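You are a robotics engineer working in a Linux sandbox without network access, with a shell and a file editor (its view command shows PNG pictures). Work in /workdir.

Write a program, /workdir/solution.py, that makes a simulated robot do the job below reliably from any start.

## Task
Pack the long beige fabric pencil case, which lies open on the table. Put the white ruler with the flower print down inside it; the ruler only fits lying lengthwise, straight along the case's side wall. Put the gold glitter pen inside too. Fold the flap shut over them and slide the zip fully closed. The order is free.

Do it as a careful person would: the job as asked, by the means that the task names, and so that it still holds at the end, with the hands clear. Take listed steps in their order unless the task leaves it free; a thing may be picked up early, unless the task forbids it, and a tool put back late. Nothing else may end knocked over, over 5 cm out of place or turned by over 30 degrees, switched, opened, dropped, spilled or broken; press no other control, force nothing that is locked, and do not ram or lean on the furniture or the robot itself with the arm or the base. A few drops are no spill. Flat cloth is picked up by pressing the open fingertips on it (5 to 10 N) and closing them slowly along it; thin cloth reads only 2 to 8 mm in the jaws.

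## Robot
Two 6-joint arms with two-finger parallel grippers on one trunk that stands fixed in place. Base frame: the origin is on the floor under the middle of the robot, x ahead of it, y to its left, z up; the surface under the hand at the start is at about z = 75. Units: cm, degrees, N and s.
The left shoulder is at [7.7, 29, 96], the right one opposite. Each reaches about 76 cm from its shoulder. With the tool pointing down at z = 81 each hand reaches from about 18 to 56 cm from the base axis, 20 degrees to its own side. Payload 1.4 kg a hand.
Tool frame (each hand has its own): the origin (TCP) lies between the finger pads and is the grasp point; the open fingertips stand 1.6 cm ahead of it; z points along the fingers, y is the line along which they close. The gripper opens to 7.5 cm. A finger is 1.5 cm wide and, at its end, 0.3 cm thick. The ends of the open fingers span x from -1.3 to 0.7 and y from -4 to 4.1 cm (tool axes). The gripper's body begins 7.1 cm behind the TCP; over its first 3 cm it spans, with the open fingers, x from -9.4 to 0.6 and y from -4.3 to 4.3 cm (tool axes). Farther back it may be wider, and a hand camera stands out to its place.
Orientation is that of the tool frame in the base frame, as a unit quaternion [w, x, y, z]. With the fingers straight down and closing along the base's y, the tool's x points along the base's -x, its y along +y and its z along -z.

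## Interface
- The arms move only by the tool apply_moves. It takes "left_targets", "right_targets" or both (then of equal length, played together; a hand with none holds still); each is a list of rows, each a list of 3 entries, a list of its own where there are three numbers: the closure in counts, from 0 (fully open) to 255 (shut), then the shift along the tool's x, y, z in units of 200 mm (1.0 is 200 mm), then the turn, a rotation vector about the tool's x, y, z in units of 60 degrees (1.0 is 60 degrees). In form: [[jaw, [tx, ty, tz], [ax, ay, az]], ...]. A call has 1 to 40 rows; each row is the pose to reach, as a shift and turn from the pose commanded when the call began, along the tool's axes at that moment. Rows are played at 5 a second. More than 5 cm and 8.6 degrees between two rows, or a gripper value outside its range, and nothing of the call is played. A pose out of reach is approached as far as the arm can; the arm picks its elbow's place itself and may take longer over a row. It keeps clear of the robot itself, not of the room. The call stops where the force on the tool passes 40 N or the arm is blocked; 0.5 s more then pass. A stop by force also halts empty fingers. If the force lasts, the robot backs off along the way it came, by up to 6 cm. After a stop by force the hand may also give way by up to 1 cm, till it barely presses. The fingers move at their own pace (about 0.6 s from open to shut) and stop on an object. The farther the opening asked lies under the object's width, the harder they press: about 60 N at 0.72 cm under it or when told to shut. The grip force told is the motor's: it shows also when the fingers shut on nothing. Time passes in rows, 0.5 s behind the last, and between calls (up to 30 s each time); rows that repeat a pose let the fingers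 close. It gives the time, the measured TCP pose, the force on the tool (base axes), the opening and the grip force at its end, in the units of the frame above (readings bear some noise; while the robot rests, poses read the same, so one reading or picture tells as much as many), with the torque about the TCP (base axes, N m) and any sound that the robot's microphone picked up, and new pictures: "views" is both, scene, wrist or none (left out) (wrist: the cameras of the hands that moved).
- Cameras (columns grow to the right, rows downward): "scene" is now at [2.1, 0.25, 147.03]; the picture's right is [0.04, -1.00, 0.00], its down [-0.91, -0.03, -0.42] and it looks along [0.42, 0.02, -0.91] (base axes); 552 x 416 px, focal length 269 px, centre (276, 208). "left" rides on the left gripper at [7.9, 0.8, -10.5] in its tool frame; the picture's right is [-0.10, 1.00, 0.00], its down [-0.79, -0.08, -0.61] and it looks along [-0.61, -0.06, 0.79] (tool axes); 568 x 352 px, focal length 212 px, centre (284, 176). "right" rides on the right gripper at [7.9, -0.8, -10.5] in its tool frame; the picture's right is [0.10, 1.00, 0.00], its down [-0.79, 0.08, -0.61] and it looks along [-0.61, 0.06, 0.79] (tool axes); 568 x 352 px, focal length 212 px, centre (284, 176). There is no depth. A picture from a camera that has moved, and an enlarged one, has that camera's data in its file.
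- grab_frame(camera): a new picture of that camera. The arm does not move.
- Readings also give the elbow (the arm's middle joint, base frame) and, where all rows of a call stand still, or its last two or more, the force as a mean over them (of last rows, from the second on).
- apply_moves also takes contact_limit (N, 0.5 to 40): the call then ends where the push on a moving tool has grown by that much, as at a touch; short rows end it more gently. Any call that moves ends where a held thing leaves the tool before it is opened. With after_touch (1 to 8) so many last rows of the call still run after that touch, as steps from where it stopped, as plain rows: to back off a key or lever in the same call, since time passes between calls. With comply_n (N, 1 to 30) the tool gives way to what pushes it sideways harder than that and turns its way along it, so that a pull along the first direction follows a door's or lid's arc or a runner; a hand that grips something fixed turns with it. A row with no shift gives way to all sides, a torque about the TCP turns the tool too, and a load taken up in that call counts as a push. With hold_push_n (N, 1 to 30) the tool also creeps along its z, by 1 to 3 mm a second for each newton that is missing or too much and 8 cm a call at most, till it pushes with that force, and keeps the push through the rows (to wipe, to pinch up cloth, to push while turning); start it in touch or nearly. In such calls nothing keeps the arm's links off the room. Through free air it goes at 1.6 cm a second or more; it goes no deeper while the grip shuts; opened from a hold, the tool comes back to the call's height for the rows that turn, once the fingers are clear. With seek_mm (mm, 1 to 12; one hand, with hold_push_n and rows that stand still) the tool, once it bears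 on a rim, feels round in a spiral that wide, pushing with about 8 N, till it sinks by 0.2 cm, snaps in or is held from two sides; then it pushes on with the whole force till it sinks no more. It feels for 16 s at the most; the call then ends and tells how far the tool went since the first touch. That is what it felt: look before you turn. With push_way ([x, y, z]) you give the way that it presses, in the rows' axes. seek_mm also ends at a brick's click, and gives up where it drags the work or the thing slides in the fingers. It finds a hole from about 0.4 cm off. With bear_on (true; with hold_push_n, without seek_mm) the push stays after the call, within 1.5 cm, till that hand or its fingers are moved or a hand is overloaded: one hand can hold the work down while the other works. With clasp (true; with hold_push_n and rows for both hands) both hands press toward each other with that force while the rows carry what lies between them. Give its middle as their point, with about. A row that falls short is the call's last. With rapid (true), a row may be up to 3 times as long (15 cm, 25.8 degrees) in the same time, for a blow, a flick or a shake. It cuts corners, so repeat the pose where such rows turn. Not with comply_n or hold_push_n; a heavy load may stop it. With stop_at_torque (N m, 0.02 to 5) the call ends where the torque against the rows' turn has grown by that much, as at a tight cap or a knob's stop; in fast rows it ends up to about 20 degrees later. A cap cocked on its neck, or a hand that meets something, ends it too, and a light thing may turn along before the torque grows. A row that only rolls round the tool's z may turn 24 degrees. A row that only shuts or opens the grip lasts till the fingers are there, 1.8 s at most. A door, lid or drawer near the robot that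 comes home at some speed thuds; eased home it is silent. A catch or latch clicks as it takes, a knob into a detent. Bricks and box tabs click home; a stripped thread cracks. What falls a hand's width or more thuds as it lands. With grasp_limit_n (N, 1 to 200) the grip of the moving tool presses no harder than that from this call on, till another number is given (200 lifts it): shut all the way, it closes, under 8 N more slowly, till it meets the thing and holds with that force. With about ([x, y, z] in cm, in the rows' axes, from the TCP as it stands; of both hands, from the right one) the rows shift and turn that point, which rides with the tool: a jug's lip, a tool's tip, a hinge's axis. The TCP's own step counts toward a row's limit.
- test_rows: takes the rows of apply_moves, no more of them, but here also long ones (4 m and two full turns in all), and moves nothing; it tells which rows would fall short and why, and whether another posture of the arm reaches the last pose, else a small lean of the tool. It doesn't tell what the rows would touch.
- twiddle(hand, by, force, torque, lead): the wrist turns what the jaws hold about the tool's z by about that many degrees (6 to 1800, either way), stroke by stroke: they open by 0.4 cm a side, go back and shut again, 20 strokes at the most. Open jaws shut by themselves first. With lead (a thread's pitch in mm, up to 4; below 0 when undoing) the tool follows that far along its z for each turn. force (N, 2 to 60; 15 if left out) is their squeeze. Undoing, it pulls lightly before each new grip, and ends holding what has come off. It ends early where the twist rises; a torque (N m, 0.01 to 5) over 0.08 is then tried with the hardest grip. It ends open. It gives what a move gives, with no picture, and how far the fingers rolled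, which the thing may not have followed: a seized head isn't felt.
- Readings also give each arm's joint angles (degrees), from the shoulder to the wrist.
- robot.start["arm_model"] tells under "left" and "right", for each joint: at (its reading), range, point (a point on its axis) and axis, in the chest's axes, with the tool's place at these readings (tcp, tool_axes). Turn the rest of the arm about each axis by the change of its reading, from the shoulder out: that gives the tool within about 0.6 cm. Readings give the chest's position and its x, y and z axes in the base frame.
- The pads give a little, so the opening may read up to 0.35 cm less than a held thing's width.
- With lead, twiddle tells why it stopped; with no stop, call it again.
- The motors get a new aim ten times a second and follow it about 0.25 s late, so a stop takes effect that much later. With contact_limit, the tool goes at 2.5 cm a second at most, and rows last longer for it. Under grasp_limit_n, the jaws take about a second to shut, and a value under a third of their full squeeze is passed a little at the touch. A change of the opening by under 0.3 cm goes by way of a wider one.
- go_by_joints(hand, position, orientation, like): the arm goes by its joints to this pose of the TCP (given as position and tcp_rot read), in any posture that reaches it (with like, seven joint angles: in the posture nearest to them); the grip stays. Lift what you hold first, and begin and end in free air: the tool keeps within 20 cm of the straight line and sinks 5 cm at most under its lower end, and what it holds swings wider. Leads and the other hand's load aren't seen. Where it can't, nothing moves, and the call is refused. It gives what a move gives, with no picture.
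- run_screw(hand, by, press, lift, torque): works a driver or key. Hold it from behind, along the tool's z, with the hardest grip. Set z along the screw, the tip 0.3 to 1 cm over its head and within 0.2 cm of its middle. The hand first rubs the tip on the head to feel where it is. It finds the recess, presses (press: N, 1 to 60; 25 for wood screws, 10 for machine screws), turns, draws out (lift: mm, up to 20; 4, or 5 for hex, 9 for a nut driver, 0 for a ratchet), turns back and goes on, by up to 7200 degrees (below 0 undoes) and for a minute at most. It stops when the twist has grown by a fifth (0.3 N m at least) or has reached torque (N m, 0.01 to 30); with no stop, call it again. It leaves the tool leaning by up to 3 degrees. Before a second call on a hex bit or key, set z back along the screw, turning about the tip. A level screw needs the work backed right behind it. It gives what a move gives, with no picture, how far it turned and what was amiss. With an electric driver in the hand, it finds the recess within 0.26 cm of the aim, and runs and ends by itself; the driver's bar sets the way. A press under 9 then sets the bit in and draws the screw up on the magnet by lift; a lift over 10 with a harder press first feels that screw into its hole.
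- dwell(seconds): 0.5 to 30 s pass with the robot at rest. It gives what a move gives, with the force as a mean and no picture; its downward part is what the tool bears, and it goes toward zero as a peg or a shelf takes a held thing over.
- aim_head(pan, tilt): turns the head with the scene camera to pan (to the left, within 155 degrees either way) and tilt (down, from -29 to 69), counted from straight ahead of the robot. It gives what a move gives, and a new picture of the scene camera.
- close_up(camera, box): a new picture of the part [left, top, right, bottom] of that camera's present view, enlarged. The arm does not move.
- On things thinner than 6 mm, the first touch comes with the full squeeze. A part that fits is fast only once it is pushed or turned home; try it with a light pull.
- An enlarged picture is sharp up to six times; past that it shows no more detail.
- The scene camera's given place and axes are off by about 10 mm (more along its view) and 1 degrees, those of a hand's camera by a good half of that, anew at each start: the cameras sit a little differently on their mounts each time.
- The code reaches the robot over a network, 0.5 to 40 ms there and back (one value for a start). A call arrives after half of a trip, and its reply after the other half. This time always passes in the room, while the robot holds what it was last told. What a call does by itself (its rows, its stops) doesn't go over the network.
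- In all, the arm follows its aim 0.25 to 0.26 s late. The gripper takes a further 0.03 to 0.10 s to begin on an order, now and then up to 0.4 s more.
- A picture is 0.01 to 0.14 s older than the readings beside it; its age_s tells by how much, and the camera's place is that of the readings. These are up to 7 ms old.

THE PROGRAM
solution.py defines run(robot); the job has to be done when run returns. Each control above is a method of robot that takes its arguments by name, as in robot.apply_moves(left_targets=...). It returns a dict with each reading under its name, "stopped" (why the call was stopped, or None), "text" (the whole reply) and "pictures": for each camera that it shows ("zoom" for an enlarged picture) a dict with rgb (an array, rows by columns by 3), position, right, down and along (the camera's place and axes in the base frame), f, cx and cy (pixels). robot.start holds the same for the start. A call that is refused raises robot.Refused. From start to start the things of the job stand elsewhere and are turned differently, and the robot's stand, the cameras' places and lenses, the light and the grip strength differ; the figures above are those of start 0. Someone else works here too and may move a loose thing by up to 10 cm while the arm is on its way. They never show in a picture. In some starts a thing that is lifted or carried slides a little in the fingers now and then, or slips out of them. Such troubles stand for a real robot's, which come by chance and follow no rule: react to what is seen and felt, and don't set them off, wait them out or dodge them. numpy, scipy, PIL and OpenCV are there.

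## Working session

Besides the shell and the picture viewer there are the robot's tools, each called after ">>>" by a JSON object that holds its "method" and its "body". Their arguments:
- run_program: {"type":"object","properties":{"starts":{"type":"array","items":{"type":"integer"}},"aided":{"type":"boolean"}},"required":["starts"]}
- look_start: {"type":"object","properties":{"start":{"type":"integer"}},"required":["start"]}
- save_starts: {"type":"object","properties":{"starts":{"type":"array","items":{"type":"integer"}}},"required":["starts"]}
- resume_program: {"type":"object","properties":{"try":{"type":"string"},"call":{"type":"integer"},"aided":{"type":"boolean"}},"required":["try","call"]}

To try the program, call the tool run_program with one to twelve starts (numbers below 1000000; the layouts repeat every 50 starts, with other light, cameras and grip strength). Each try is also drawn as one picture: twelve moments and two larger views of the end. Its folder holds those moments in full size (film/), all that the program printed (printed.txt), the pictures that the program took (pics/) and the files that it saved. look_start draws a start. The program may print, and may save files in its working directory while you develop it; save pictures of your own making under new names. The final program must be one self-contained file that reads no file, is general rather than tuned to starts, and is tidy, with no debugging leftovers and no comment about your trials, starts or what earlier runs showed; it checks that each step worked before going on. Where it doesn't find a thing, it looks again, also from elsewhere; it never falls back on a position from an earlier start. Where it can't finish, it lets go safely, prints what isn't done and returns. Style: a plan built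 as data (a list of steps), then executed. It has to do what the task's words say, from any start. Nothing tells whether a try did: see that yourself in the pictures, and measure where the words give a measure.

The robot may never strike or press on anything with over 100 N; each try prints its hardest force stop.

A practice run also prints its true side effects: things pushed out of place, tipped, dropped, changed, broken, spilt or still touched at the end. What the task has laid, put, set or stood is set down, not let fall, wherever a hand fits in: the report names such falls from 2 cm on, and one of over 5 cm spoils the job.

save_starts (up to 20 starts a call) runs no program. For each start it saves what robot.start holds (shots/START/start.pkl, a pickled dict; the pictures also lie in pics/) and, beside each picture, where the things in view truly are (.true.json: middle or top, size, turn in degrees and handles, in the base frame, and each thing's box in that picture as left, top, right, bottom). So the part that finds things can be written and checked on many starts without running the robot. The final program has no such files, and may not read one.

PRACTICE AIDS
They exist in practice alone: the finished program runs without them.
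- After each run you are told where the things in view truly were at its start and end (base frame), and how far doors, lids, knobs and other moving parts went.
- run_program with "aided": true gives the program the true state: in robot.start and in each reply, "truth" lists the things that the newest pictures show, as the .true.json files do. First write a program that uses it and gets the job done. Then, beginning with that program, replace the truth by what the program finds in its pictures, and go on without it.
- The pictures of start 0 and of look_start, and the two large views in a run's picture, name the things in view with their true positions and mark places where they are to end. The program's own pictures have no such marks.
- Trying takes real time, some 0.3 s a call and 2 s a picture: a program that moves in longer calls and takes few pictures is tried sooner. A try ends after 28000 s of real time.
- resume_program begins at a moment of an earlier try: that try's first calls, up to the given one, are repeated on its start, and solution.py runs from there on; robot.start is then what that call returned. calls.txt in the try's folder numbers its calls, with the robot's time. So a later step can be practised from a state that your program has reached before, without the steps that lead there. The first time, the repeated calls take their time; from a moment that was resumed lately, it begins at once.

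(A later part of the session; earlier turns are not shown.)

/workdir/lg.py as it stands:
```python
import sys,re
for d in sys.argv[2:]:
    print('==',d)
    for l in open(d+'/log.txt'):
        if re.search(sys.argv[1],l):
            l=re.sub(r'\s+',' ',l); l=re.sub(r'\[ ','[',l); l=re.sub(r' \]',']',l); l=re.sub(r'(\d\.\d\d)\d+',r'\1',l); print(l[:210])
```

>>> {"method": "run_program", "body": {"starts": [1401,1405,1409,1413,1417,1421,1425,1429,1433,1437,1441,1445], "aided": true}}

```text
start 1401: the program ran to its end; ended at 315 s after 229 calls; force stops 0; side effects: none; picture: runs/058_start1401/film.png
truly, at the start (base frame, cm): floral ruler middle [39.2, 15.5, 75.1], turned -91.0 degrees; pencil case top [43.9, -3.5, 75.3], turned -10.0 degrees; glitter pen middle [39.3, -12.3, 75.6], turned 175.0 degrees; pencil case flap middle [43.4, -6.6, 78.9], turned to 110.0 degrees (shut 0.0, open 110.0); pencil case zip middle [36.5, -2.2, 79.5], slid to 16.0 (shut 0.0, open 16.0); pencil case middle [43.9, -3.5, 77.0], turned -10.0 degrees; zebra bookmark middle [63.3, -22.2, 76.5], turned -90.0 degrees; rubber stamp middle [60.0, 39.0, 78.9], turned -90.0 degrees; bird bookmark middle [65.2, -16.6, 76.5], turned -90.0 degrees; stapler arm middle [60.5, 53.8, 79.1], turned to -0.0 degrees (shut 0.0, open 9.0); wrapped craft mat middle [63.1, -33.9, 75.1], turned -91.0 degrees; stapler middle [60.5, 54.0, 76.6], turned -84.0 degrees; wrapped notebook middle [67.4, -20.1, 75.8], turned -90.0 degrees; bear sticky note pack middle [62.6, -43.0, 75.2], turned -90.0 degrees; pencil middle [69.2, -28.4, 75.4], turned -180.0 degrees; glue tape roller middle [69.8, -33.3, 75.7], turned -90.0 degrees
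truly, at the end (base frame, cm): pencil case top [43.7, -4.1, 75.3], turned -10.0 degrees; pencil case flap middle [43.5, -5.3, 78.7], turned to 0.3 degrees (shut 0.0, open 110.0); pencil case zip middle [52.1, -5.5, 79.5], slid to 0.0 (shut 0.0, open 16.0)
truly, parts that move: pencil case flap turns from 0 (shut) to 110 (open) degrees: 110 at the start, -0 to 110 on the way, 0.3 at the end; pencil case zip slides from 0 (shut) to 160 (open) mm: 160 at the start, -0 to 160 on the way, 0 at the end; stapler arm turns from 0 (shut) to 9 (open) degrees: -0 at the start, -0 to -0 on the way, -0 at the end; key ring turns from -5 (shut) to 110 (open) degrees: -0.2 at the start, -3.3 to -0.2 on the way, -3.3 at the end; pen button slides from 0 (shut) to 4 (open) mm: -0 at the start, -0 to -0 on the way, -0 at the end

start 1405: the program ran to its end; ended at 320 s after 244 calls; force stops 0; side effects: none; picture: runs/058_start1405/film.png
truly, at the start (base frame, cm): floral ruler middle [32.7, 14.5, 75.1], turned 145.0 degrees; pencil case top [46.3, -1.4, 75.3], turned 157.0 degrees; glitter pen middle [31.0, -15.2, 75.6], turned 76.0 degrees; pencil case flap middle [47.5, 1.5, 78.9], turned to 110.0 degrees (shut 0.0, open 110.0); pen button middle [29.2, -22.3, 75.5], slid to -0.0 (shut 0.0, open 0.4); key ring middle [36.2, 3.2, 76.9], turned to -0.2 degrees (shut -5.0, open 110.0); pencil case middle [46.3, -1.4, 77.0], turned 157.0 degrees; zebra bookmark middle [63.3, -12.2, 76.5], turned -90.0 degrees; wrapped craft mat middle [63.1, -23.9, 75.1], turned -91.0 degrees; bird bookmark middle [65.2, -6.6, 76.5], turned -90.0 degrees; bear sticky note pack middle [62.6, -33.0, 75.2], turned -90.0 degrees; wrapped notebook middle [67.4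, -10.1, 75.8], turned -90.0 degrees
truly, at the end (base frame, cm): pencil case top [46.1, -1.2, 75.3], turned 158.0 degrees; pencil case flap middle [46.5, -0.1, 78.7], turned to -0.0 degrees (shut 0.0, open 110.0); pencil case zip middle [38.2, 1.8, 79.5], slid to 0.0 (shut 0.0, open 16.0)
truly, parts that move: pencil case flap turns from 0 (shut) to 110 (open) degrees: 110 at the start, -0 to 110 on the way, -0 at the end; pen button slides from 0 (shut) to 4 (open) mm: -0 at the start, -0 to -0 on the way, -0 at the end; key ring turns from -5 (shut) to 110 (open) degrees: -0.2 at the start, -3.7 to -0.2 on the way, -3.7 at the end; pencil case zip slides from 0 (shut) to 160 (open) mm: 160 at the start, -0 to 160 on the way, 0 at the end; stapler arm turns from 0 (shut) to 9 (open) degrees: -0 at the start, -0 to -0 on the way, -0 at the end

start 1409: the program ran to its end; ended at 381 s after 299 calls; force stops 0; side effects: none; picture: runs/058_start1409/film.png
truly, at the start (base frame, cm): floral ruler middle [43.4, -2.9, 75.1], turned -7.0 degrees; pencil case top [50.1, 3.3, 75.3], turned 83.0 degrees; glitter pen middle [37.2, -30.9, 75.6], turned 96.0 degrees; pencil case flap middle [53.3, 2.9, 78.9], turned to 110.0 degrees (shut 0.0, open 110.0); pencil case middle [50.1, 3.3, 77.0], turned 83.0 degrees; key ring middle [51.8, 14.3, 76.9], turned to -0.2 degrees (shut -5.0, open 110.0); zebra bookmark middle [63.3, -22.2, 76.5], turned -90.0 degrees; bird bookmark middle [65.2, -16.6, 76.5], turned -90.0 degrees; rubber stamp middle [60.0, 39.0, 78.9], turned -90.0 degrees
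truly, at the end (base frame, cm): pencil case top [50.1, 4.2, 75.3], turned 83.0 degrees; pencil case flap middle [51.3, 4.1, 78.7], turned to -0.0 degrees (shut 0.0, open 110.0); pencil case zip middle [51.1, 12.6, 79.5], slid to 0.0 (shut 0.0, open 16.0)
truly, parts that move: pencil case flap turns from 0 (shut) to 110 (open) degrees: 110 at the start, -0 to 110 on the way, -0 at the end; key ring turns from -5 (shut) to 110 (open) degrees: -0.2 at the start, -4.1 to -0.2 on the way, -4.1 at the end; stapler arm turns from 0 (shut) to 9 (open) degrees: -0 at the start, -0 to -0 on the way, -0 at the end; pencil case zip slides from 0 (shut) to 160 (open) mm: 160 at the start, -0 to 160 on the way, 0 at the end; pen button slides from 0 (shut) to 4 (open) mm: -0 at the start, -0 to -0 on the way, -0 at the end; letter scale tare button slides from 0 (shut) to 2 (open) mm: -0 at the start, -0 to -0 on the way, -0 at the end
[158] pack_pen: the pen does not go in

start 1413: the program ran to its end; ended at 314 s after 239 calls; force stops 0; side effects: none; picture: runs/058_start1413/film.png
truly, at the start (base frame, cm): floral ruler middle [43.3, 26.9, 75.1], turned -47.0 degrees; pencil case top [38.6, -5.4, 75.3], turned -23.0 degrees; glitter pen middle [39.1, -22.0, 75.6], turned -57.0 degrees; pencil case flap middle [37.3, -8.3, 78.9], turned to 110.0 degrees (shut 0.0, open 110.0); pencil case zip middle [31.7, -2.4, 79.5], slid to 16.0 (shut 0.0, open 16.0); pencil case middle [38.6, -5.4, 77.0], turned -23.0 degrees; zebra bookmark middle [63.3, -17.2, 76.5], turned -90.0 degrees; wrapped craft mat middle [63.1, -28.9, 75.1], turned -91.0 degrees; bird bookmark middle [65.2, -11.6, 76.5], turned -90.0 degrees; wrapped notebook middle [67.4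, -15.1, 75.8], turned -90.0 degrees; bear sticky note pack middle [62.6, -38.0, 75.2], turned -90.0 degrees; pencil middle [69.2, -23.4, 75.4], turned -180.0 degrees; glue tape roller middle [69.8, -28.3, 75.7], turned -90.0 degrees; heart corner bookmark middle [73.1, -18.6, 76.6], turned -90.0 degrees
truly, at the end (base frame, cm): pencil case top [38.6, -5.3, 75.3], turned -25.0 degrees; pencil case flap middle [38.1, -6.4, 78.7], turned to -0.0 degrees (shut 0.0, open 110.0); pencil case zip middle [46.3, -8.8, 79.5], slid to 0.0 (shut 0.0, open 16.0)
truly, parts that move: pencil case flap turns from 0 (shut) to 110 (open) degrees: 110 at the start, -0 to 110 on the way, -0 at the end; pencil case zip slides from 0 (shut) to 160 (open) mm: 160 at the start, -0 to 160 on the way, 0 at the end; pen button slides from 0 (shut) to 4 (open) mm: -0 at the start, -0 to -0 on the way, -0 at the end; key ring turns from -5 (shut) to 110 (open) degrees: -0.2 at the start, -3.2 to -0.2 on the way, -3.2 at the end; stapler arm turns from 0 (shut) to 9 (open) degrees: -0 at the start, -0 to -0 on the way, -0 at the end; letter scale tare button slides from 0 (shut) to 2 (open) mm: -0 at the start, -0 to -0 on the way, -0 at the end

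start 1417: the program ran to its end; ended at 364 s after 275 calls; force stops 0; side effects: none; picture: runs/058_start1417/film.png
truly, at the start (base frame, cm): floral ruler middle [32.8, 8.1, 75.1], turned 29.0 degrees; pencil case top [48.3, -9.2, 75.3], turned 109.0 degrees; glitter pen middle [40.6, -27.8, 75.6], turned 87.0 degrees; pencil case flap middle [51.3, -8.2, 78.9], turned to 110.0 degrees (shut 0.0, open 110.0); pencil case middle [48.3, -9.2, 77.0], turned 109.0 degrees; key ring middle [45.1, 1.4, 76.9], turned to -0.2 degrees (shut -5.0, open 110.0); rubber stamp middle [60.0, 44.0, 78.9], turned -90.0 degrees; zebra bookmark middle [63.3, -17.2, 76.5], turned -90.0 degrees; wrapped craft mat middle [63.1, -28.9, 75.1], turned -91.0 degrees; stapler arm middle [60.5, 58.8, 79.1], turned to -0.0 degrees (shut 0.0, open 9.0); bird bookmark middle [65.2, -11.6, 76.5], turned -90.0 degrees; bear sticky note pack middle [62.6, -38.0, 75.2], turned -90.0 degrees; stapler middle [60.5, 59.0, 76.6], turned -84.0 degrees; wrapped notebook middle [67.4, -15.1, 75.8], turned -90.0 degrees; pencil middle [69.2, -23.4, 75.4], turned -180.0 degrees; glue tape roller middle [69.8, -28.3, 75.7], turned -90.0 degrees
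truly, at the end (base frame, cm): floral ruler middle [48.2, -10.0, 75.4], turned 17.0 degrees; pencil case top [48.5, -9.5, 75.3], turned 107.0 degrees; pencil case flap middle [49.7, -9.1, 78.7], turned to -0.0 degrees (shut 0.0, open 110.0); pencil case zip middle [46.0, -1.5, 79.5], slid to 0.0 (shut 0.0, open 16.0)
truly, parts that move: pencil case flap turns from 0 (shut) to 110 (open) degrees: 110 at the start, -0 to 110 on the way, -0 at the end; key ring turns from -5 (shut) to 110 (open) degrees: -0.2 at the start, -3.7 to -0.2 on the way, -3.7 at the end; stapler arm turns from 0 (shut) to 9 (open) degrees: -0 at the start, -0 to -0 on the way, -0 at the end; pencil case zip slides from 0 (shut) to 160 (open) mm: 160 at the start, -0 to 160 on the way, 0 at the end; pen button slides from 0 (shut) to 4 (open) mm: -0 at the start, -0 to -0 on the way, -0 at the end
[135] pack_pen: the pen has moved

start 1421: the program ran to its end; ended at 470 s after 340 calls; force stops 0; side effects: none; picture: runs/058_start1421/film.png
truly, at the start (base frame, cm): floral ruler middle [35.8, 31.1, 75.1], turned 6.0 degrees; pencil case top [44.0, 5.8, 75.3], turned -52.0 degrees; glitter pen middle [33.9, -0.4, 75.6], turned -96.0 degrees; pencil case flap middle [41.5, 3.8, 78.9], turned to 110.0 degrees (shut 0.0, open 110.0); pencil case zip middle [39.3, 11.8, 79.5], slid to 16.0 (shut 0.0, open 16.0); pencil case middle [44.0, 5.8, 77.0], turned -52.0 degrees; key ring middle [50.6, -3.1, 76.9], turned to -0.2 degrees (shut -5.0, open 110.0); zebra bookmark middle [63.3, -12.1, 76.5], turned -90.0 degrees; bird bookmark middle [65.2, -6.5, 76.5], turned -90.0 degrees
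truly, at the end (base frame, cm): pencil case top [43.8, 5.8, 75.3], turned -53.0 degrees; pencil case flap middle [42.9, 5.1, 78.7], turned to -0.0 degrees (shut 0.0, open 110.0); pencil case zip middle [49.0, -0.9, 79.5], slid to -0.0 (shut 0.0, open 16.0)
truly, parts that move: pencil case flap turns from 0 (shut) to 110 (open) degrees: 110 at the start, -0 to 110 on the way, -0 at the end; pencil case zip slides from 0 (shut) to 160 (open) mm: 160 at the start, -0 to 160 on the way, -0 at the end; key ring turns from -5 (shut) to 110 (open) degrees: -0.2 at the start, -4 to -0.2 on the way, -4 at the end; pen button slides from 0 (shut) to 4 (open) mm: -0 at the start, -0 to -0 on the way, -0 at the end; letter scale tare button slides from 0 (shut) to 2 (open) mm: -0 at the start, -0 to -0 on the way, -0 at the end; stapler arm turns from 0 (shut) to 9 (open) degrees: -0 at the start, -0 to -0 on the way, -0 at the end
[88] pack_ruler: the left arm stopped short: stopped in row 7 (left hand): the held thing left the tool; the commande
[131] pack_ruler: the left arm stopped short: stopped in row 7 (left hand): the held thing left the tool; the commande
[378] close_zip: the fingers missed the slider

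start 1425: the program ran to its end; ended at 377 s after 275 calls; force stops 0; side effects: none; picture: runs/058_start1425/film.png
truly, at the start (base frame, cm): floral ruler middle [39.8, 22.2, 75.1], turned 64.0 degrees; pencil case top [37.6, 3.3, 75.3], turned -25.0 degrees; glitter pen middle [42.2, -13.5, 75.6], turned 74.0 degrees; pencil case flap middle [36.3, 0.4, 78.9], turned to 110.0 degrees (shut 0.0, open 110.0); pencil case zip middle [30.7, 6.5, 79.5], slid to 16.0 (shut 0.0, open 16.0); pencil case middle [37.6, 3.3, 77.0], turned -25.0 degrees; key ring middle [47.5, -1.7, 76.9], turned to -0.2 degrees (shut -5.0, open 110.0); zebra bookmark middle [63.3, -17.2, 76.5], turned -90.0 degrees; bird bookmark middle [65.2, -11.6, 76.5], turned -90.0 degrees
truly, at the end (base frame, cm): pencil case top [37.5, 3.2, 75.3], turned -26.0 degrees; pencil case flap middle [37.0, 2.1, 78.7], turned to -0.0 degrees (shut 0.0, open 110.0); pencil case zip middle [45.1, -0.5, 79.5], slid to 0.0 (shut 0.0, open 16.0)
truly, parts that move: pencil case flap turns from 0 (shut) to 110 (open) degrees: 110 at the start, -0 to 110 on the way, -0 at the end; pencil case zip slides from 0 (shut) to 160 (open) mm: 160 at the start, -0 to 160 on the way, 0 at the end; key ring turns from -5 (shut) to 110 (open) degrees: -0.2 at the start, -3.5 to -0.2 on the way, -3.5 at the end; stapler arm turns from 0 (shut) to 9 (open) degrees: -0 at the start, -0 to -0 on the way, -0 at the end; pen button slides from 0 (shut) to 4 (open) mm: -0 at the start, -0 to -0 on the way, -0 at the end; letter scale tare button slides from 0 (shut) to 2 (open) mm: -0 at the start, -0 to -0 on the way, -0 at the end
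[92] pack_ruler: the left arm stopped short: stopped in row 12 (left hand): the held thing left the tool; the command

start 1429: the program ran to its end; ended at 356 s after 269 calls; force stops 0; side effects: none; picture: runs/058_start1429/film.png
truly, at the start (base frame, cm): floral ruler middle [44.0, 31.3, 75.1], turned -55.0 degrees; pencil case top [41.9, 11.4, 75.3], turned 85.0 degrees; glitter pen middle [51.5, -7.4, 75.6], turned 172.0 degrees; pencil case flap middle [45.1, 11.1, 78.9], turned to 110.0 degrees (shut 0.0, open 110.0); key ring middle [43.3, 22.4, 76.9], turned to -0.2 degrees (shut -5.0, open 110.0); pencil case middle [41.9, 11.4, 77.0], turned 85.0 degrees
truly, at the end (base frame, cm): floral ruler middle [41.5, 11.5, 75.4], turned 173.0 degrees; pencil case top [42.1, 11.5, 75.3], turned 83.0 degrees; pencil case flap middle [43.3, 11.3, 78.7], turned to -0.0 degrees (shut 0.0, open 110.0); pencil case zip middle [43.0, 19.8, 79.5], slid to -0.0 (shut 0.0, open 16.0); key ring middle [43.7, 22.3, 76.8], turned to -3.6 degrees (shut -5.0, open 110.0)
truly, parts that move: pencil case flap turns from 0 (shut) to 110 (open) degrees: 110 at the start, -0 to 110 on the way, -0 at the end; key ring turns from -5 (shut) to 110 (open) degrees: -0.2 at the start, -3.6 to -0.2 on the way, -3.6 at the end; pencil case zip slides from 0 (shut) to 160 (open) mm: 160 at the start, -0 to 160 on the way, -0 at the end; pen button slides from 0 (shut) to 4 (open) mm: -0 at the start, -0 to -0 on the way, -0 at the end; letter scale tare button slides from 0 (shut) to 2 (open) mm: -0 at the start, -0 to -0 on the way, -0 at the end; stapler arm turns from 0 (shut) to 9 (open) degrees: -0 at the start, -0 to -0 on the way, -0 at the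 end
[128] pack_pen: the pen is not where it was

start 1433: the program ran to its end; ended at 317 s after 246 calls; force stops 0; side effects: none; picture: runs/058_start1433/film.png
truly, at the start (base frame, cm): floral ruler middle [47.6, 26.7, 75.1], turned 19.0 degrees; pencil case top [48.1, -5.5, 75.3], turned 161.0 degrees; glitter pen middle [55.4, -26.2, 75.6], turned -73.0 degrees; pencil case flap middle [49.1, -2.5, 78.9], turned to 110.0 degrees (shut 0.0, open 110.0); key ring middle [37.7, -1.6, 76.9], turned to -0.2 degrees (shut -5.0, open 110.0); pencil case middle [48.1, -5.5, 77.0], turned 161.0 degrees; rubber stamp middle [65.0, 44.0, 78.9], turned -90.0 degrees; stapler arm middle [65.5, 58.8, 79.1], turned to -0.0 degrees (shut 0.0, open 9.0); zebra bookmark middle [68.3, -17.2, 76.5], turned -90.0 degrees
truly, at the end (base frame, cm): pencil case top [48.1, -5.0, 75.3], turned 163.0 degrees; pencil case flap middle [48.5, -3.8, 78.7], turned to -0.0 degrees (shut 0.0, open 110.0); pencil case zip middle [40.1, -2.5, 79.5], slid to -0.0 (shut 0.0, open 16.0)
truly, parts that move: pencil case flap turns from 0 (shut) to 110 (open) degrees: 110 at the start, -0 to 110 on the way, -0 at the end; key ring turns from -5 (shut) to 110 (open) degrees: -0.2 at the start, -3.6 to -0.2 on the way, -3.6 at the end; stapler arm turns from 0 (shut) to 9 (open) degrees: -0 at the start, -0 to -0 on the way, -0 at the end; pencil case zip slides from 0 (shut) to 160 (open) mm: 160 at the start, -0 to 160 on the way, -0 at the end; pen button slides from 0 (shut) to 4 (open) mm: -0 at the start, -0 to -0 on the way, -0 at the end

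start 1437: the program ran to its end; ended at 413 s after 303 calls; force stops 0; side effects: none; picture: runs/058_start1437/film.png
truly, at the start (base frame, cm): floral ruler middle [58.1, 26.3, 75.1], turned 25.0 degrees; pencil case top [40.5, 0.5, 75.3], turned -142.0 degrees; glitter pen middle [45.2, -22.2, 75.6], turned -5.0 degrees; pencil case flap middle [38.5, 3.0, 78.9], turned to 110.0 degrees (shut 0.0, open 110.0); pencil case zip middle [46.5, 5.1, 79.5], slid to 16.0 (shut 0.0, open 16.0); key ring middle [31.5, -6.0, 76.9], turned to -0.2 degrees (shut -5.0, open 110.0); pencil case middle [40.5, 0.5, 77.0], turned -142.0 degrees; rubber stamp middle [65.0, 44.0, 78.9], turned -90.0 degrees
truly, at the end (base frame, cm): pencil case top [40.6, 0.9, 75.3], turned -142.0 degrees; pencil case flap middle [39.8, 1.9, 78.7], turned to -0.0 degrees (shut 0.0, open 110.0); pencil case zip middle [33.9, -4.3, 79.5], slid to 0.0 (shut 0.0, open 16.0)
truly, parts that move: pencil case flap turns from 0 (shut) to 110 (open) degrees: 110 at the start, -0 to 110 on the way, -0 at the end; pencil case zip slides from 0 (shut) to 160 (open) mm: 160 at the start, -0 to 160 on the way, 0 at the end; key ring turns from -5 (shut) to 110 (open) degrees: -0.2 at the start, -4.7 to -0.2 on the way, -4.7 at the end; pen button slides from 0 (shut) to 4 (open) mm: -0 at the start, -0 to -0 on the way, -0 at the end; stapler arm turns from 0 (shut) to 9 (open) degrees: -0 at the start, -0 to -0 on the way, -0 at the end; top pedestal drawer slides from 0 (shut) to 455 (open) mm: 0 at the start, 0 to 0 on the way, 0 at the end; letter scale tare button slides from 0 (shut) to 2 (open) mm: -0 at the start, -0 to -0 on the way, -0 at the end

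start 1441: the program ran to its end; ended at 524 s after 433 calls; force stops 0; side effects: none; picture: runs/058_start1441/film.png
truly, at the start (base frame, cm): floral ruler middle [37.5, 15.3, 75.1], turned -34.0 degrees; pencil case top [55.0, 5.0, 75.3], turned -90.0 degrees; glitter pen middle [45.6, -11.4, 75.6], turned 25.0 degrees; pencil case flap middle [51.8, 5.0, 78.9], turned to 110.0 degrees (shut 0.0, open 110.0); key ring middle [54.6, -6.1, 76.9], turned to -0.2 degrees (shut -5.0, open 110.0); pencil case middle [55.0, 5.0, 77.0], turned -90.0 degrees
truly, at the end (base frame, cm): pencil case top [55.7, 4.5, 75.3], turned -89.0 degrees; pencil case flap middle [54.4, 4.5, 78.7], turned to -0.0 degrees (shut 0.0, open 110.0); pencil case zip middle [55.9, -3.9, 79.5], slid to 0.0 (shut 0.0, open 16.0)
truly, parts that move: pencil case flap turns from 0 (shut) to 110 (open) degrees: 110 at the start, -0 to 110 on the way, -0 at the end; key ring turns from -5 (shut) to 110 (open) degrees: -0.2 at the start, -5 to -0.2 on the way, -5 at the end; pencil case zip slides from 0 (shut) to 160 (open) mm: 160 at the start, -0 to 160 on the way, 0 at the end; pen button slides from 0 (shut) to 4 (open) mm: -0 at the start, -0 to -0 on the way, -0 at the end; letter scale tare button slides from 0 (shut) to 2 (open) mm: -0 at the start, -0 to -0 on the way, -0 at the end
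[86] pack_ruler: the left arm stopped short: stopped in row 7 (left hand): the held thing left the tool; the commande
[144] pack_ruler: the ruler does not go in
[187] pack_ruler: the left arm stopped short: stopped in row 7 (left hand): the held thing left the tool; the commande
[249] pack_ruler: the ruler does not go in

start 1445: the program ran to its end; ended at 324 s after 237 calls; force stops 0; side effects: none; picture: runs/058_start1445/film.png
truly, at the start (base frame, cm): floral ruler middle [41.2, 8.8, 75.1], turned -42.0 degrees; pencil case top [39.1, -11.9, 75.3], turned 115.0 degrees; glitter pen middle [39.2, -34.8, 75.6], turned -108.0 degrees; pencil case flap middle [42.0, -10.6, 78.9], turned to 110.0 degrees (shut 0.0, open 110.0); pencil case middle [39.1, -11.9, 77.0], turned 115.0 degrees; rubber stamp middle [55.0, 39.0, 78.9], turned -90.0 degrees; key ring middle [34.7, -1.7, 76.9], turned to -0.2 degrees (shut -5.0, open 110.0); stapler arm middle [55.5, 53.8, 79.1], turned to -0.0 degrees (shut 0.0, open 9.0); stapler middle [55.5, 54.0, 76.6], turned -84.0 degrees; zebra bookmark middle [58.3, -22.2, 76.5], turned -90.0 degrees; wrapped craft mat middle [58.1, -33.9, 75.1], turned -91.0 degrees; bird bookmark middle [60.2, -16.6, 76.5], turned -90.0 degrees; letter scale tare button middle [62.9, 37.5, 76.9], slid to -0.0 (shut 0.0, open 0.2); bear sticky note pack middle [57.6, -43.0, 75.2], turned -90.0 degrees; wrapped notebook middle [62.4, -20.1, 75.8], turned -90.0 degrees; pencil middle [64.2, -28.4, 75.4], turned -180.0 degrees
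truly, at the end (base frame, cm): floral ruler middle [39.1, -12.7, 75.4], turned -156.0 degrees; pencil case top [39.4, -12.1, 75.3], turned 114.0 degrees; pencil case flap middle [40.5, -11.6, 78.7], turned to -0.0 degrees (shut 0.0, open 110.0); pencil case zip middle [35.9, -4.5, 79.5], slid to 0.0 (shut 0.0, open 16.0); bear sticky note pack middle [57.6, -43.0, 75.2], turned -90.0 degrees; clear sticky note pack middle [56.7, -63.0, 75.2], turned -90.0 degrees; cat index tab pack middle [59.6, -50.7, 75.2], turned -89.0 degrees; wrapped craft mat middle [58.1, -33.9, 75.1], turned -91.0 degrees
truly, parts that move: pencil case flap turns from 0 (shut) to 110 (open) degrees: 110 at the start, -0 to 110 on the way, -0 at the end; key ring turns from -5 (shut) to 110 (open) degrees: -0.2 at the start, -4 to -0.2 on the way, -4 at the end; stapler arm turns from 0 (shut) to 9 (open) degrees: -0 at the start, -0 to -0 on the way, -0 at the end; letter scale tare button slides from 0 (shut) to 2 (open) mm: -0 at the start, -0 to -0 on the way, -0 at the end; pencil case zip slides from 0 (shut) to 160 (open) mm: 160 at the start, -0 to 160 on the way, 0 at the end; pen button slides from 0 (shut) to 4 (open) mm: -0 at the start, -0 to -0 on the way, -0 at the end
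```

```bash
cd /workdir; python lg.py 'let go' runs/058_* | cut -c1-190; python lg.py 'gripped|lifted|\] over|\] in |Trying| load |taken|met ' runs/058_start1409 runs/058_start1441 | cut -c1-200
```

```text
== runs/058_start1401
 [110s] let go r gap 0.59 miss [0.11 -0.06 -0.21] | ruler in case [-0.28 0.46 0.4] z[0.3 0.5] yaw 0 tilt 180 | case [-0.28 -0.76 0.11] -0 t0 flap 110.0 zip 16.0 
 [142s] let go r gap 0.42 miss [0.02 0.11 -0.14] | pen in case [0.14 -0.79 1.1] z[0.5 1.7] yaw 1 tilt 0 RULER tilt 180 | case [-0.04 -0.36 0.22] 1 t0 flap 110.0 zip 16.0 
== runs/058_start1405
 [114s] let go r gap 0.64 miss [0.13 0.19 0.45] | ruler in case [0.19 -1.22 1.7] z[0.3 3.1] yaw 0 tilt 120 | case [-1.8 0.08 -0.03] -1 t0 flap 110.0 
 [155s] let go l gap 0.37 miss [-0.02 0.11 -0.35] | pen in case [-0.3 1.28 0.9] z[0.1 1.7] yaw 1 tilt 45 RULER tilt 120 | case [-1.76 -0.13 -0.04] 0 t0 flap 110.0 
== runs/058_start1409
 [120s] let go l gap 0.57 miss [0.1 0.16 -0.36] | ruler in case [0.19 0.12 0.4] z[0.3 0.5] yaw -1 tilt 180 | case [0.21 1.11 0.06] 0 t0 flap 110.0 zip 16.0 
 [208s] let go l gap 0.25 miss [0.01 0.09 -0.11] | pen in case [-1.18 -1.23 1.1] z[0.5 1.7] yaw 3 tilt 0 RULER tilt 180 | case [-0.41 1.02 0.06] 1 t0 flap 110.0 zip 16.0 
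== runs/058_start1413
 [115s] let go r gap 0.62 miss [0.21 -0.06 0.08] | ruler in case [0.12 0.49 0.4] z[0.3 0.5] yaw -1 tilt 180 | case [-0.02 0.74 0.07] 1 t0 flap 110.0 zip 16.0 
 [150s] let go r gap 0.37 miss [0.08 0.08 0.01] | pen in case [1.22 0.21 1.1] z[0.3 1.9] yaw 2 tilt 45 RULER tilt 180 | case [-0.08 0.7 0.1] 1 t0 flap 110.0 zip 16.0 
== runs/058_start1417
 [121s] let go r gap 0.60 miss [0.11 -0.11 0.02] | ruler in case [-0.36 0.53 0.4] z[0.3 0.5] yaw 0 tilt 180 | case [-0.6 0.04 -0.09] -2 t0 flap 110.0 zip 16.0 
 [178s] let go r gap 0.50 miss [0.02 0.13 -0.32] | pen in case [0.05 -0.85 1.1] z[0.5 1.7] yaw 1 tilt 0 RULER tilt 180 | case [-0.88 -0.2 -0.05] -1 t0 flap 110.0 zip 16.0 
== runs/058_start1421
 [206s] let go r gap 0.57 miss [0.15 -0.16 -0.17] | ruler in case [0.28 -1.11 1.6] z[0.3 2.9] yaw 0 tilt 55 | case [0.04 0.56 -0.01] 0 t0 flap 110.0 zip 16.0 
 [247s] let go r gap 0.40 miss [0.14 0.03 0.08] | pen in case [-0.28 1.46 0.8] z[0.3 1.4] yaw 0 tilt 90 RULER tilt 54 | case [0.32 0.66 -0.01] -0 t0 flap 110.0 zip 16.0 
== runs/058_start1425
 [159s] let go r gap 0.69 miss [0.07 -0.07 -0.16] | ruler in case [-0.1 -0.49 0.4] z[0.3 0.5] yaw 0 tilt 0 | case [0.91 -0.74 -0.02] -2 t0 flap 110.0 zip 16.0 
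 [198s] let go r gap 0.33 miss [-0.27 -0.04 -0.17] | pen in case [1.14 -0.79 1.1] z[0.5 1.7] yaw 2 tilt 0 RULER tilt 0 | case [1.21 -0.71 0.] -0 t0 flap 110.0 zip 16.0 
== runs/058_start1429
 [116s] let go r gap 0.67 miss [0.02 -0.03 -0.27] | ruler in case [-0.04 0.4 0.4] z[0.3 0.5] yaw 1 tilt 180 | case [-0.84 -1.54 0.04] -3 t0 flap 110.0 zip 16.0 
 [172s] let go l gap 0.26 miss [-0.14 -0.04 -0.28] | pen in case [0.86 -1.52 1.] z[0.2 1.8] yaw 0 tilt 28 RULER tilt 180 | case [-0.82 -1.76 0.07] -3 t0 flap 110.0 zip 16.0 
== runs/058_start1433
 [118s] let go r gap 0.82 miss [-0.18 -0.35 -0.26] | ruler in case [0.02 -1.58 1.8] z[0.3 3.3] yaw 0 tilt 104 | case [-0.64 -0.21 0.01] 0 t0 flap 110.0 
 [153s] let go r gap 0.38 miss [-0.2 -0.08 -0.16] | pen in case [-0.85 -0.99 0.9] z[0.3 1.5] yaw 0 tilt 0 RULER tilt 91 | case [-0.93 -0.33 -0.11] 2 t0 flap 110.0 
== runs/058_start1437
 [118s] let go r gap 0.68 miss [-0.06 0.09 -0.14] | ruler in case [-0.16 -1.38 1.7] z[0.3 3.2] yaw 0 tilt 115 | case [0.38 -1.08 -0.05] 1 t0 flap 110.0 zip 16.0 
 [151s] let go r gap 0.31 miss [0.11 -0.04 0.28] | pen in case [-0.7 0.9 0.8] z[0.3 1.4] yaw 1 tilt 90 RULER tilt 114 | case [0.23 -1.01 -0.14] 1 t0 flap 110.0 
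== runs/058_start1441
 [319s] let go l gap 0.69 miss [0.21 -0.08 -0.09] | ruler in case [0.21 -0.4 0.4] z[0.3 0.5] yaw 0 tilt 180 | case [-1.44 0.15 0.09] 3 t0 flap 110.0 zip 16.0 
 [357s] let go r gap 0.51 miss [-0.11 0.12 -0.37] | pen in case [-1.3 -0.4 1.1] z[0.5 1.7] yaw -4 tilt 0 RULER tilt 180 | case [-1.55 0.53 -0.06] 3 t0 flap 110.0 zip 16.0 
== runs/058_start1445
 [116s] let go r gap 0.60 miss [-0.07 -0.09 -0.] | ruler in case [-0.43 0.52 0.4] z[0.3 0.5] yaw 0 tilt 180 | case [0.98 -0.3 -0.09] 1 t0 flap 110.0 zip 16.0 
 [156s] let go r gap 0.42 miss [0.05 0.05 -0.16] | pen in case [0.47 -1.41 0.9] z[0.1 1.7] yaw 0 tilt 41 RULER tilt 180 | case [0.69 -0.66 -0.09] 1 t0 flap 110.0 zip 16.0 
== runs/058_start1409
 [86s] gripped r gap 2.98 miss [-0.33 0.08 0.66] | ruler in case [-6.91 6.2 0.1] z[0. 0.2] yaw 0 tilt 0 err(tool) [0.26 1.3 -0.25] | case [-0.31 1.08 0.] -0 t0 flap 110.0 zip 16.0 
 [88s] lifted r gap 2.98 miss [-0.03 -0.12 -0.51] | ruler in case [-6.99 6.09 6.6] z[6.5 6.8] yaw 0 tilt 0 err(tool) [0.22 1.5 -0.12] | case [-0.31 1.08 0.] -0 t0 flap 110.0 zip 16.0 
 load r q 0.98 change [0.05 0. 0.06] [0.01 -0.23 0.06] err [-1.15 -0.35 -0.07] 
 [96s] met r gap 2.98 miss [-0.12 -0.01 0.04] | ruler in case [12.54 16.05 8.7] z[5.7 11.7] yaw 84 tilt 47 err(tool) [1.22 -0.32 -0.16] | case [-0.31 1.08 0.] -0 t0 flap 110.0 zip 16.0 
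 [100s] taken l gap 0.11 miss [-0.04 0.09 -0.12] | ruler in case [12.54 16.05 8.7] z[5.6 11.8] yaw 84 tilt 47 err(tool) [1.28 -0.08 -0.01] | case [-0.31 1.08 0.] -0 t0 flap 110.0 zip 16.0 
 load l q 1.00 change [0.21 -0.13 0.08] [-0. 0.34 -0.29] err [-1.47 -0.16 -0.03] 
 [113s] over l gap 0.11 miss [0.13 -0.08 0.03] | ruler in case [-0.15 -0.42 7.9] z[4.8 11.] yaw -49 tilt 100 err(tool) [0.09 -1.04 -0.3] | case [-0.3 1.15 0.06] 0 t0 flap 110.0 zip 16.0 
 [115s] in l gap 0.11 miss [0.21 -0.05 0.02] | ruler in case [0.44 -1.15 4.3] z[2.5 6.1] yaw -9 tilt 100 err(tool) [0.16 -0.95 -0.43] | case [0.11 1.1 0.06] 0 t0 flap 110.0 zip 16.0 
 [117s] in l gap 0.11 miss [-0. 0.01 -0.08] | ruler in case [0.27 -1.38 2.] z[0.3 3.8] yaw -9 tilt 100 err(tool) [0.17 -0.9 -0.36] | case [0.11 1.1 0.06] 0 t0 flap 110.0 zip 16.0 
 [146s] gripped r gap 0.95 miss [-0.47 -0.11 0.69] | pen in case [-36.19 9.16 0.6] z[0. 1.3] yaw 14 tilt 0 err(tool) [0.65 -1.61 -0.36] | case [0.21 1.11 0.06] 0 t0 flap 110.0 
 [148s] lifted r gap 0.95 miss [-0. -0.03 0.29] | pen in case [-36.04 8.77 8.] z[7.4 8.6] yaw 14 tilt 1 err(tool) [0.65 -1.63 -0.42] | case [0.21 1.11 0.06] 0 t0 flap 110.0 
 [156s] over r gap 0.95 miss [-0.02 0. 0.03] | pen in case [-1.39 -0.17 6.6] z[4.6 8.6] yaw -2 tilt 16 err(tool) [1.24 1.44 -0.71] | case [-0.53 1.24 0.07] 0 t0 flap 110.0 zip 16.0 
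 [158s] in r gap 0.95 miss [0.46 0.25 0.86] | pen in case [0.32 -0.97 4.6] z[2.8 6.5] yaw -2 tilt 15 err(tool) [1.45 1.62 -0.66] | case [-0.53 1.24 0.07] 0 t0 flap 110.0 zip 16.0 
Trying to put the pen into the case: the pen does not go in 
 pen at [51.2 4. 79.6] in case [0.32 -0.97 4.6] z[2.8 6.5] yaw -2 tilt 15 
 [193s] gripped l gap 0.99 miss [-0.1 0.03 0.68] | pen in case [5.89 14.42 0.6] z[0. 1.2] yaw 8 tilt 0 err(tool) [-0.41 -0.98 -0.21] | case [-0.27 1.06 0.] 0 t0 flap 110.0 zip 16.0 
 [195s] lifted l gap 0.99 miss [-0.24 -0.01 -0.15] | pen in case [5.96 14.64 7.5] z[6.9 8.1] yaw 7 tilt 0 err(tool) [-0.27 -0.98 -0.2] | case [-0.27 1.06 0.] 0 t0 flap 110.0 zip 16.0 
 [199s] over l gap 0.99 miss [0.09 0.06 -0.04] | pen in case [0.27 -0.57 6.5] z[4.5 8.5] yaw 3 tilt 15 err(tool) [-0.7 -1.06 -0.41] | case [-0.33 1.13 0.06] -0 t0 flap 110.0 zip 16.0 
 [201s] in l gap 0.99 miss [-0.05 0.06 0.04] | pen in case [-1.09 -0.94 3.8] z[1.9 5.8] yaw 3 tilt 15 err(tool) [-0.45 -1.04 -0.37] | case [-0.33 1.13 0.06] -0 t0 flap 110.0 zip 16.0 
 [202s] in l gap 0.99 miss [0.23 -0.19 0.28] | pen in case [-1.27 -1.34 3.] z[1.1 5.] yaw 2 tilt 15 err(tool) [-0.47 -1.01 -0.39] | case [-0.41 1.02 0.06] 1 t0 flap 110.0 zip 16.0 
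== runs/058_start1441
 [84s] gripped l gap 3.00 miss [-0.32 0.05 0.67] | ruler in case [-10.4 -17.8 0.1] z[0. 0.2] yaw -34 tilt 0 err(tool) [-1.03 0.56 -0.08] | case [-1.58 0.37 -0.] 2 t0 flap 110.0 zip 16.0 
Trying to put the ruler into the case: the left arm stopped short: stopped in row 7 (left hand): the held thing left the tool; the commanded pose is now the measured one 
 ruler at [37.5 15.3 75.1] in case [-10.3 -17.5 0.1] z[0. 0.2] yaw -33 tilt 0 
 pen at [45.6 -11.4 75.6] in case [16.4 -9.4 0.6] z[0. 1.2] yaw -65 tilt 0 
 [118s] gripped l gap 3.03 miss [-0.44 0.2 0.58] | ruler in case [-10.6 -17.9 0.1] z[0. 0.2] yaw -33 tilt 0 err(tool) [-0.91 0.51 -0.09] | case [-1.56 0.43 0.] 0 t0 flap 110.0 zip 16.0 
 [120s] lifted l gap 3.03 miss [-0.09 -0.03 -0.08] | ruler in case [-10.4 -17.5 6.7] z[6.5 6.9] yaw -32 tilt 1 err(tool) [-0.97 0.48 0.05] | case [-1.56 0.43 0.] 0 t0 flap 110.0 zip 16.0 
 load l q 0.99 change [-0.03 0.01 0.] [0. -0.11 -0.12] err [0.67 0.79 0.65] 
 [128s] met l gap 3.03 miss [-0.1 0.15 -0.07] | ruler in case [-2.4 -17.8 8.5] z[5.6 11.4] yaw -58 tilt 35 err(tool) [-0.71 0.76 -0.69] | case [-1.56 0.43 0.] 0 t0 flap 110.0 zip 16.0 
 [132s] taken r gap 0.07 miss [0.05 -0.13 -0.26] | ruler in case [-2.4 -17.8 8.5] z[5.2 11.9] yaw -58 tilt 38 err(tool) [-0.38 1. 0.9] | case [-1.56 0.43 0.] 0 t0 flap 110.0 zip 16.0 
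 load r q 1.00 change [-0.07 0.06 -0.09] [-0.02 0.81 0.3] err [0.66 0.73 1.24] 
 [142s] over r gap 0.07 miss [0.05 0.08 0.] | ruler in case [-0.5 -2. 7.7] z[4.6 10.7] yaw 37 tilt 106 err(tool) [-1.31 -0.46 1.03] | case [-1.92 0.24 -0.15] 3 t0 flap 110.0 zip 16.0 
 [144s] in r gap 0.07 miss [0.54 0.37 1.41] | ruler in case [0.4 -0.3 5.8] z[3.8 7.8] yaw 11 tilt 107 err(tool) [-1.18 -0.68 0.61] | case [-1.82 0.35 -0.15] 3 t0 flap 110.0 zip 16.0 
Trying to put the ruler into the case: the ruler does not go in 
 ruler at [54.8 4.5 80.8] in case [0.4 -0.3 5.8] z[3.8 7.8] yaw 11 tilt 107 
 pen at [45.6 -11.4 75.6] in case [16.3 -9.5 0.6] z[0. 1.2] yaw -65 tilt 0 
 [184s] gripped l gap 3.01 miss [0.12 -0.21 0.73] | ruler in case [0.4 -12.2 0.1] z[0. 0.3] yaw -30 tilt 1 err(tool) [-1.36 0.28 0.01] | case [-1.58 0.38 0.] 0 t0 flap 110.0 
Trying to put the ruler into the case: the left arm stopped short: stopped in row 7 (left hand): the held thing left the tool; the commanded pose is now the measured one 
 ruler at [42.8 4.7 75.1] in case [0.2 -12.3 0.1] z[0. 0.2] yaw -29 tilt 0 
 pen at [45.6 -11.4 75.6] in case [16.3 -9.5 0.6] z[0. 1.2] yaw -65 tilt 0 
 [221s] gripped l gap 3.03 miss [-0.37 0.1 0.66] | ruler in case [-0. -12.6 0.1] z[0. 0.2] yaw -31 tilt 0 err(tool) [-1.44 0.25 -0.06] | case [-1.58 0.38 0.] 0 t0 flap 110.0 
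 [223s] lifted l gap 3.03 miss [-0.17 -0.06 -0.31] | ruler in case [0.1 -12.4 6.6] z[6.4 6.7] yaw -30 tilt 0 err(tool) [-1.49 0.26 0.01] | case [-1.58 0.38 0.] 0 t0 flap 110.0 
 load l q 0.97 change [0.17 0.02 0.02] [0. -0.83 -0.45] err [0.18 0.49 0.89] 
 [230s] met l gap 3.03 miss [0.12 0.08 0.04] | ruler in case [3.7 -17.6 12.] z[8.7 15.3] yaw -68 tilt 57 err(tool) [-0.21 0.55 -0.84] | case [-1.58 0.38 0.] 0 t0 flap 110.0 
 [234s] taken r gap 0.07 miss [-0.1 -0.06 -0.18] | ruler in case [3.7 -17.6 12.] z[8.6 15.4] yaw -68 tilt 58 err(tool) [-0.14 1.02 0.48] | case [-1.58 0.38 0.] 0 t0 flap 110.0 
 load r q 1.00 change [-0.1 -0.29 -0.14] [-0.03 0.73 -0.3] err [0.34 0.72 1.17] 
 [246s] over r gap 0.07 miss [-0.07 -0.04 -0.28] | ruler in case [0. -1.9 7.] z[4. 9.9] yaw 35 tilt 106 err(tool) [-0.82 -0.42 1.21] | case [-1.92 0.11 -0.17] 3 t0 flap 110.0 
 [249s] in r gap 0.07 miss [0.54 0.65 1.55] | ruler in case [0.51 -0.59 5.7] z[3.6 7.7] yaw 13 tilt 108 err(tool) [-0.93 -0.58 0.83] | case [-2.04 0.61 -0.17] 2 t0 flap 110.0 
Trying to put the ruler into the case: the ruler does not go in 
 ruler at [55. 4.5 80.7] in case [0.51 -0.59 5.7] z[3.6 7.7] yaw 13 tilt 108 
 pen at [45.6 -11.4 75.6] in case [16.57 -9.71 0.6] z[0. 1.2] yaw -64 tilt 0 
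 [285s] gripped r gap 3.01 miss [0.1 -0.21 0.69] | ruler in case [27.92 -6.81 0.1] z[0. 0.2] yaw -59 tilt 0 err(tool) [-2.7 0.37 -0.99] | case [-1.61 0.37 0.] 0 t0 flap 110.0 
 [287s] lifted r gap 3.01 miss [-0.16 0.06 -0.35] | ruler in case [27.63 -7.22 6.9] z[6.8 7.] yaw -59 tilt 1 err(tool) [-2.59 0.49 -0.73] | case [-1.61 0.37 0.] 0 t0 flap 110.0 
 load r q 0.95 change [0.09 0.04 0.04] [0.01 -0.83 -0.92] err [1.8 2.38 -0.84] 
 [295s] met r gap 3.01 miss [-0.05 -0.03 -0.05] | ruler in case [33.77 -15.31 9.1] z[8. 10.3] yaw 70 tilt 33 err(tool) [-1.87 2.28 0.87] | case [-1.61 0.37 0.] 0 t0 flap 110.0 
 [300s] taken l gap 0.14 miss [0.08 -0.13 -0.01] | ruler in case [33.77 -15.31 9.1] z[8.1 10.2] yaw 70 tilt 33 err(tool) [-2.25 0.93 -1.87] | case [-1.61 0.37 0.] 0 t0 flap 110.0 
 load l q 0.98 change [0.19 -0.15 0.11] [0.04 -0.22 -0.24] err [1.49 2.56 -1.05] 
 [310s] over l gap 0.14 miss [0.02 -0.08 0.04] | ruler in case [0.84 -2.39 8.7] z[6.7 10.8] yaw -13 tilt 108 err(tool) [0.66 0.44 -1.33] | case [-1.44 0.15 0.09] 3 t0 flap 110.0 zip 16.0 
 [313s] in l gap 0.14 miss [0.02 -0.17 0.12] | ruler in case [0.22 -1.2 5.1] z[2.8 7.3] yaw 17 tilt 109 err(tool) [0.76 0.41 -1.1] | case [-1.44 0.15 0.09] 3 t0 flap 110.0 zip 16.0 
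 [314s] in l gap 0.14 miss [-0.04 0.09 0.1] | ruler in case [0.41 -0.69 2.9] z[0.6 5.1] yaw 17 tilt 109 err(tool) [0.54 0.27 -1.09] | case [-1.44 0.15 0.09] 3 t0 flap 110.0 zip 16.0 
 [343s] gripped r gap 0.93 miss [0.21 -0.37 0.66] | pen in case [16.96 -9.31 0.7] z[0. 1.3] yaw -65 tilt 1 err(tool) [-2.48 0.57 0.42] | case [-1.44 0.15 0.09] 3 t0 flap 110.0 zip 16.0 
 [345s] lifted r gap 0.93 miss [-0.23 -0.04 -0.26] | pen in case [16.68 -10.01 7.2] z[6.6 7.9] yaw -65 tilt 1 err(tool) [-2.16 0.65 0.53] | case [-1.44 0.15 0.09] 3 t0 flap 110.0 zip 16.0 
 [349s] over r gap 0.93 miss [-0.06 -0.07 0.02] | pen in case [0.43 -1.99 6.9] z[5.1 8.7] yaw -4 tilt 21 err(tool) [-1.84 -0.53 -0.1] | case [-1.64 0.33 -0.06] 2 t0 flap 110.0 zip 16.0 
 [351s] in r gap 0.93 miss [0.04 0.07 0.1] | pen in case [-1.09 -0.82 4.4] z[2.5 6.2] yaw -3 tilt 21 err(tool) [-1.65 -0.66 -0.13] | case [-1.64 0.33 -0.06] 2 t0 flap 110.0 zip 16.0 
 [352s] in r gap 0.93 miss [0.28 0.05 0.13] | pen in case [-1.39 -0.42 3.4] z[1.5 5.2] yaw -3 tilt 21 err(tool) [-1.98 -0.43 -0.17] | case [-1.64 0.33 -0.06] 2 t0 flap 110.0 zip 16.0 
```

```bash
cd /workdir && ls | head -100 && ls src && wc -l src/* && cat build.py && cat mkpath.sh
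```

```text
__pycache__
ba.pkl
ba.py
ba2.pkl
ba2.py
build.py
dat.py
ed.py
ev.py
ev2.py
ex1.py
ex10.py
ex11.py
ex12.py
ex13.py
ex14.py
ex15.py
ex16.py
ex2.py
ex3.py
ex4.py
ex5.py
ex6.py
ex7.py
ex8.py
ex9.py
exp48.py
exp_collect.py
exp_drop.py
exp_once.py
exp_path.py
fin.py
fin2.py
final_038.py
final_046.py
final_051.py
fingers.pkl
fr.py
inside.py
lay.py
laytab.py
lg.py
lgd.py
lib0.py
m.png
m2.png
mkexp.sh
mkpath.sh
mont.py
ov.py
pics
plot.py
reach.py
reach2.py
runs
shots
shp.py
sl.py
solution.py
src
src_036
src_045
src_051
src_056
src_v1
src_v2
start0
t1.py
t10.py
t11.py
t12.py
t13.py
t14.py
t15.py
t16.py
t17.py
t18.py
t19.py
t2.py
t20.py
t21.py
t22.py
t23.py
t24.py
t25.py
t26.py
t27.py
t3.py
t4.py
t40.py
t41.py
t42.py
t43.pkl
t43.py
t44.py
t45.py
t46.py
t47.py
t48.py
t48_after.txt
a_base.py
b_vision.py
c_arm.py
d_find.py
e_carry.py
f_pack.py
g_close.py
h_run.py
z_dev.py
  113 src/a_base.py
  284 src/b_vision.py
  202 src/c_arm.py
  349 src/d_find.py
  219 src/e_carry.py
   90 src/f_pack.py
  265 src/g_close.py
   62 src/h_run.py
   90 src/z_dev.py
 1674 total
import sys,re,glob
final='final' in sys.argv
parts=sorted(glob.glob('/workdir/src/[a-y]_*.py'))+([] if final else ['/workdir/src/z_dev.py'])
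out=[]
for p in parts:
    s=open(p).read()
    if not p.endswith('a_base.py'): s='\n'.join(l for l in s.split('\n') if not re.match(r'from ([a-y]_\w+ import \*|scipy)',l))
    if final: s='\n'.join(l for l in s.split('\n') if not l.endswith('# DEV'))
    out.append(s.strip('\n'))
open('/workdir/solution.py','w').write('\n\n\n'.join(out)+'\n')
cd /workdir; python build.py; echo "DROPS=$1; WHAT='$2'" >> solution.py; cat exp_path.py >> solution.py; python -c "import solution"
```

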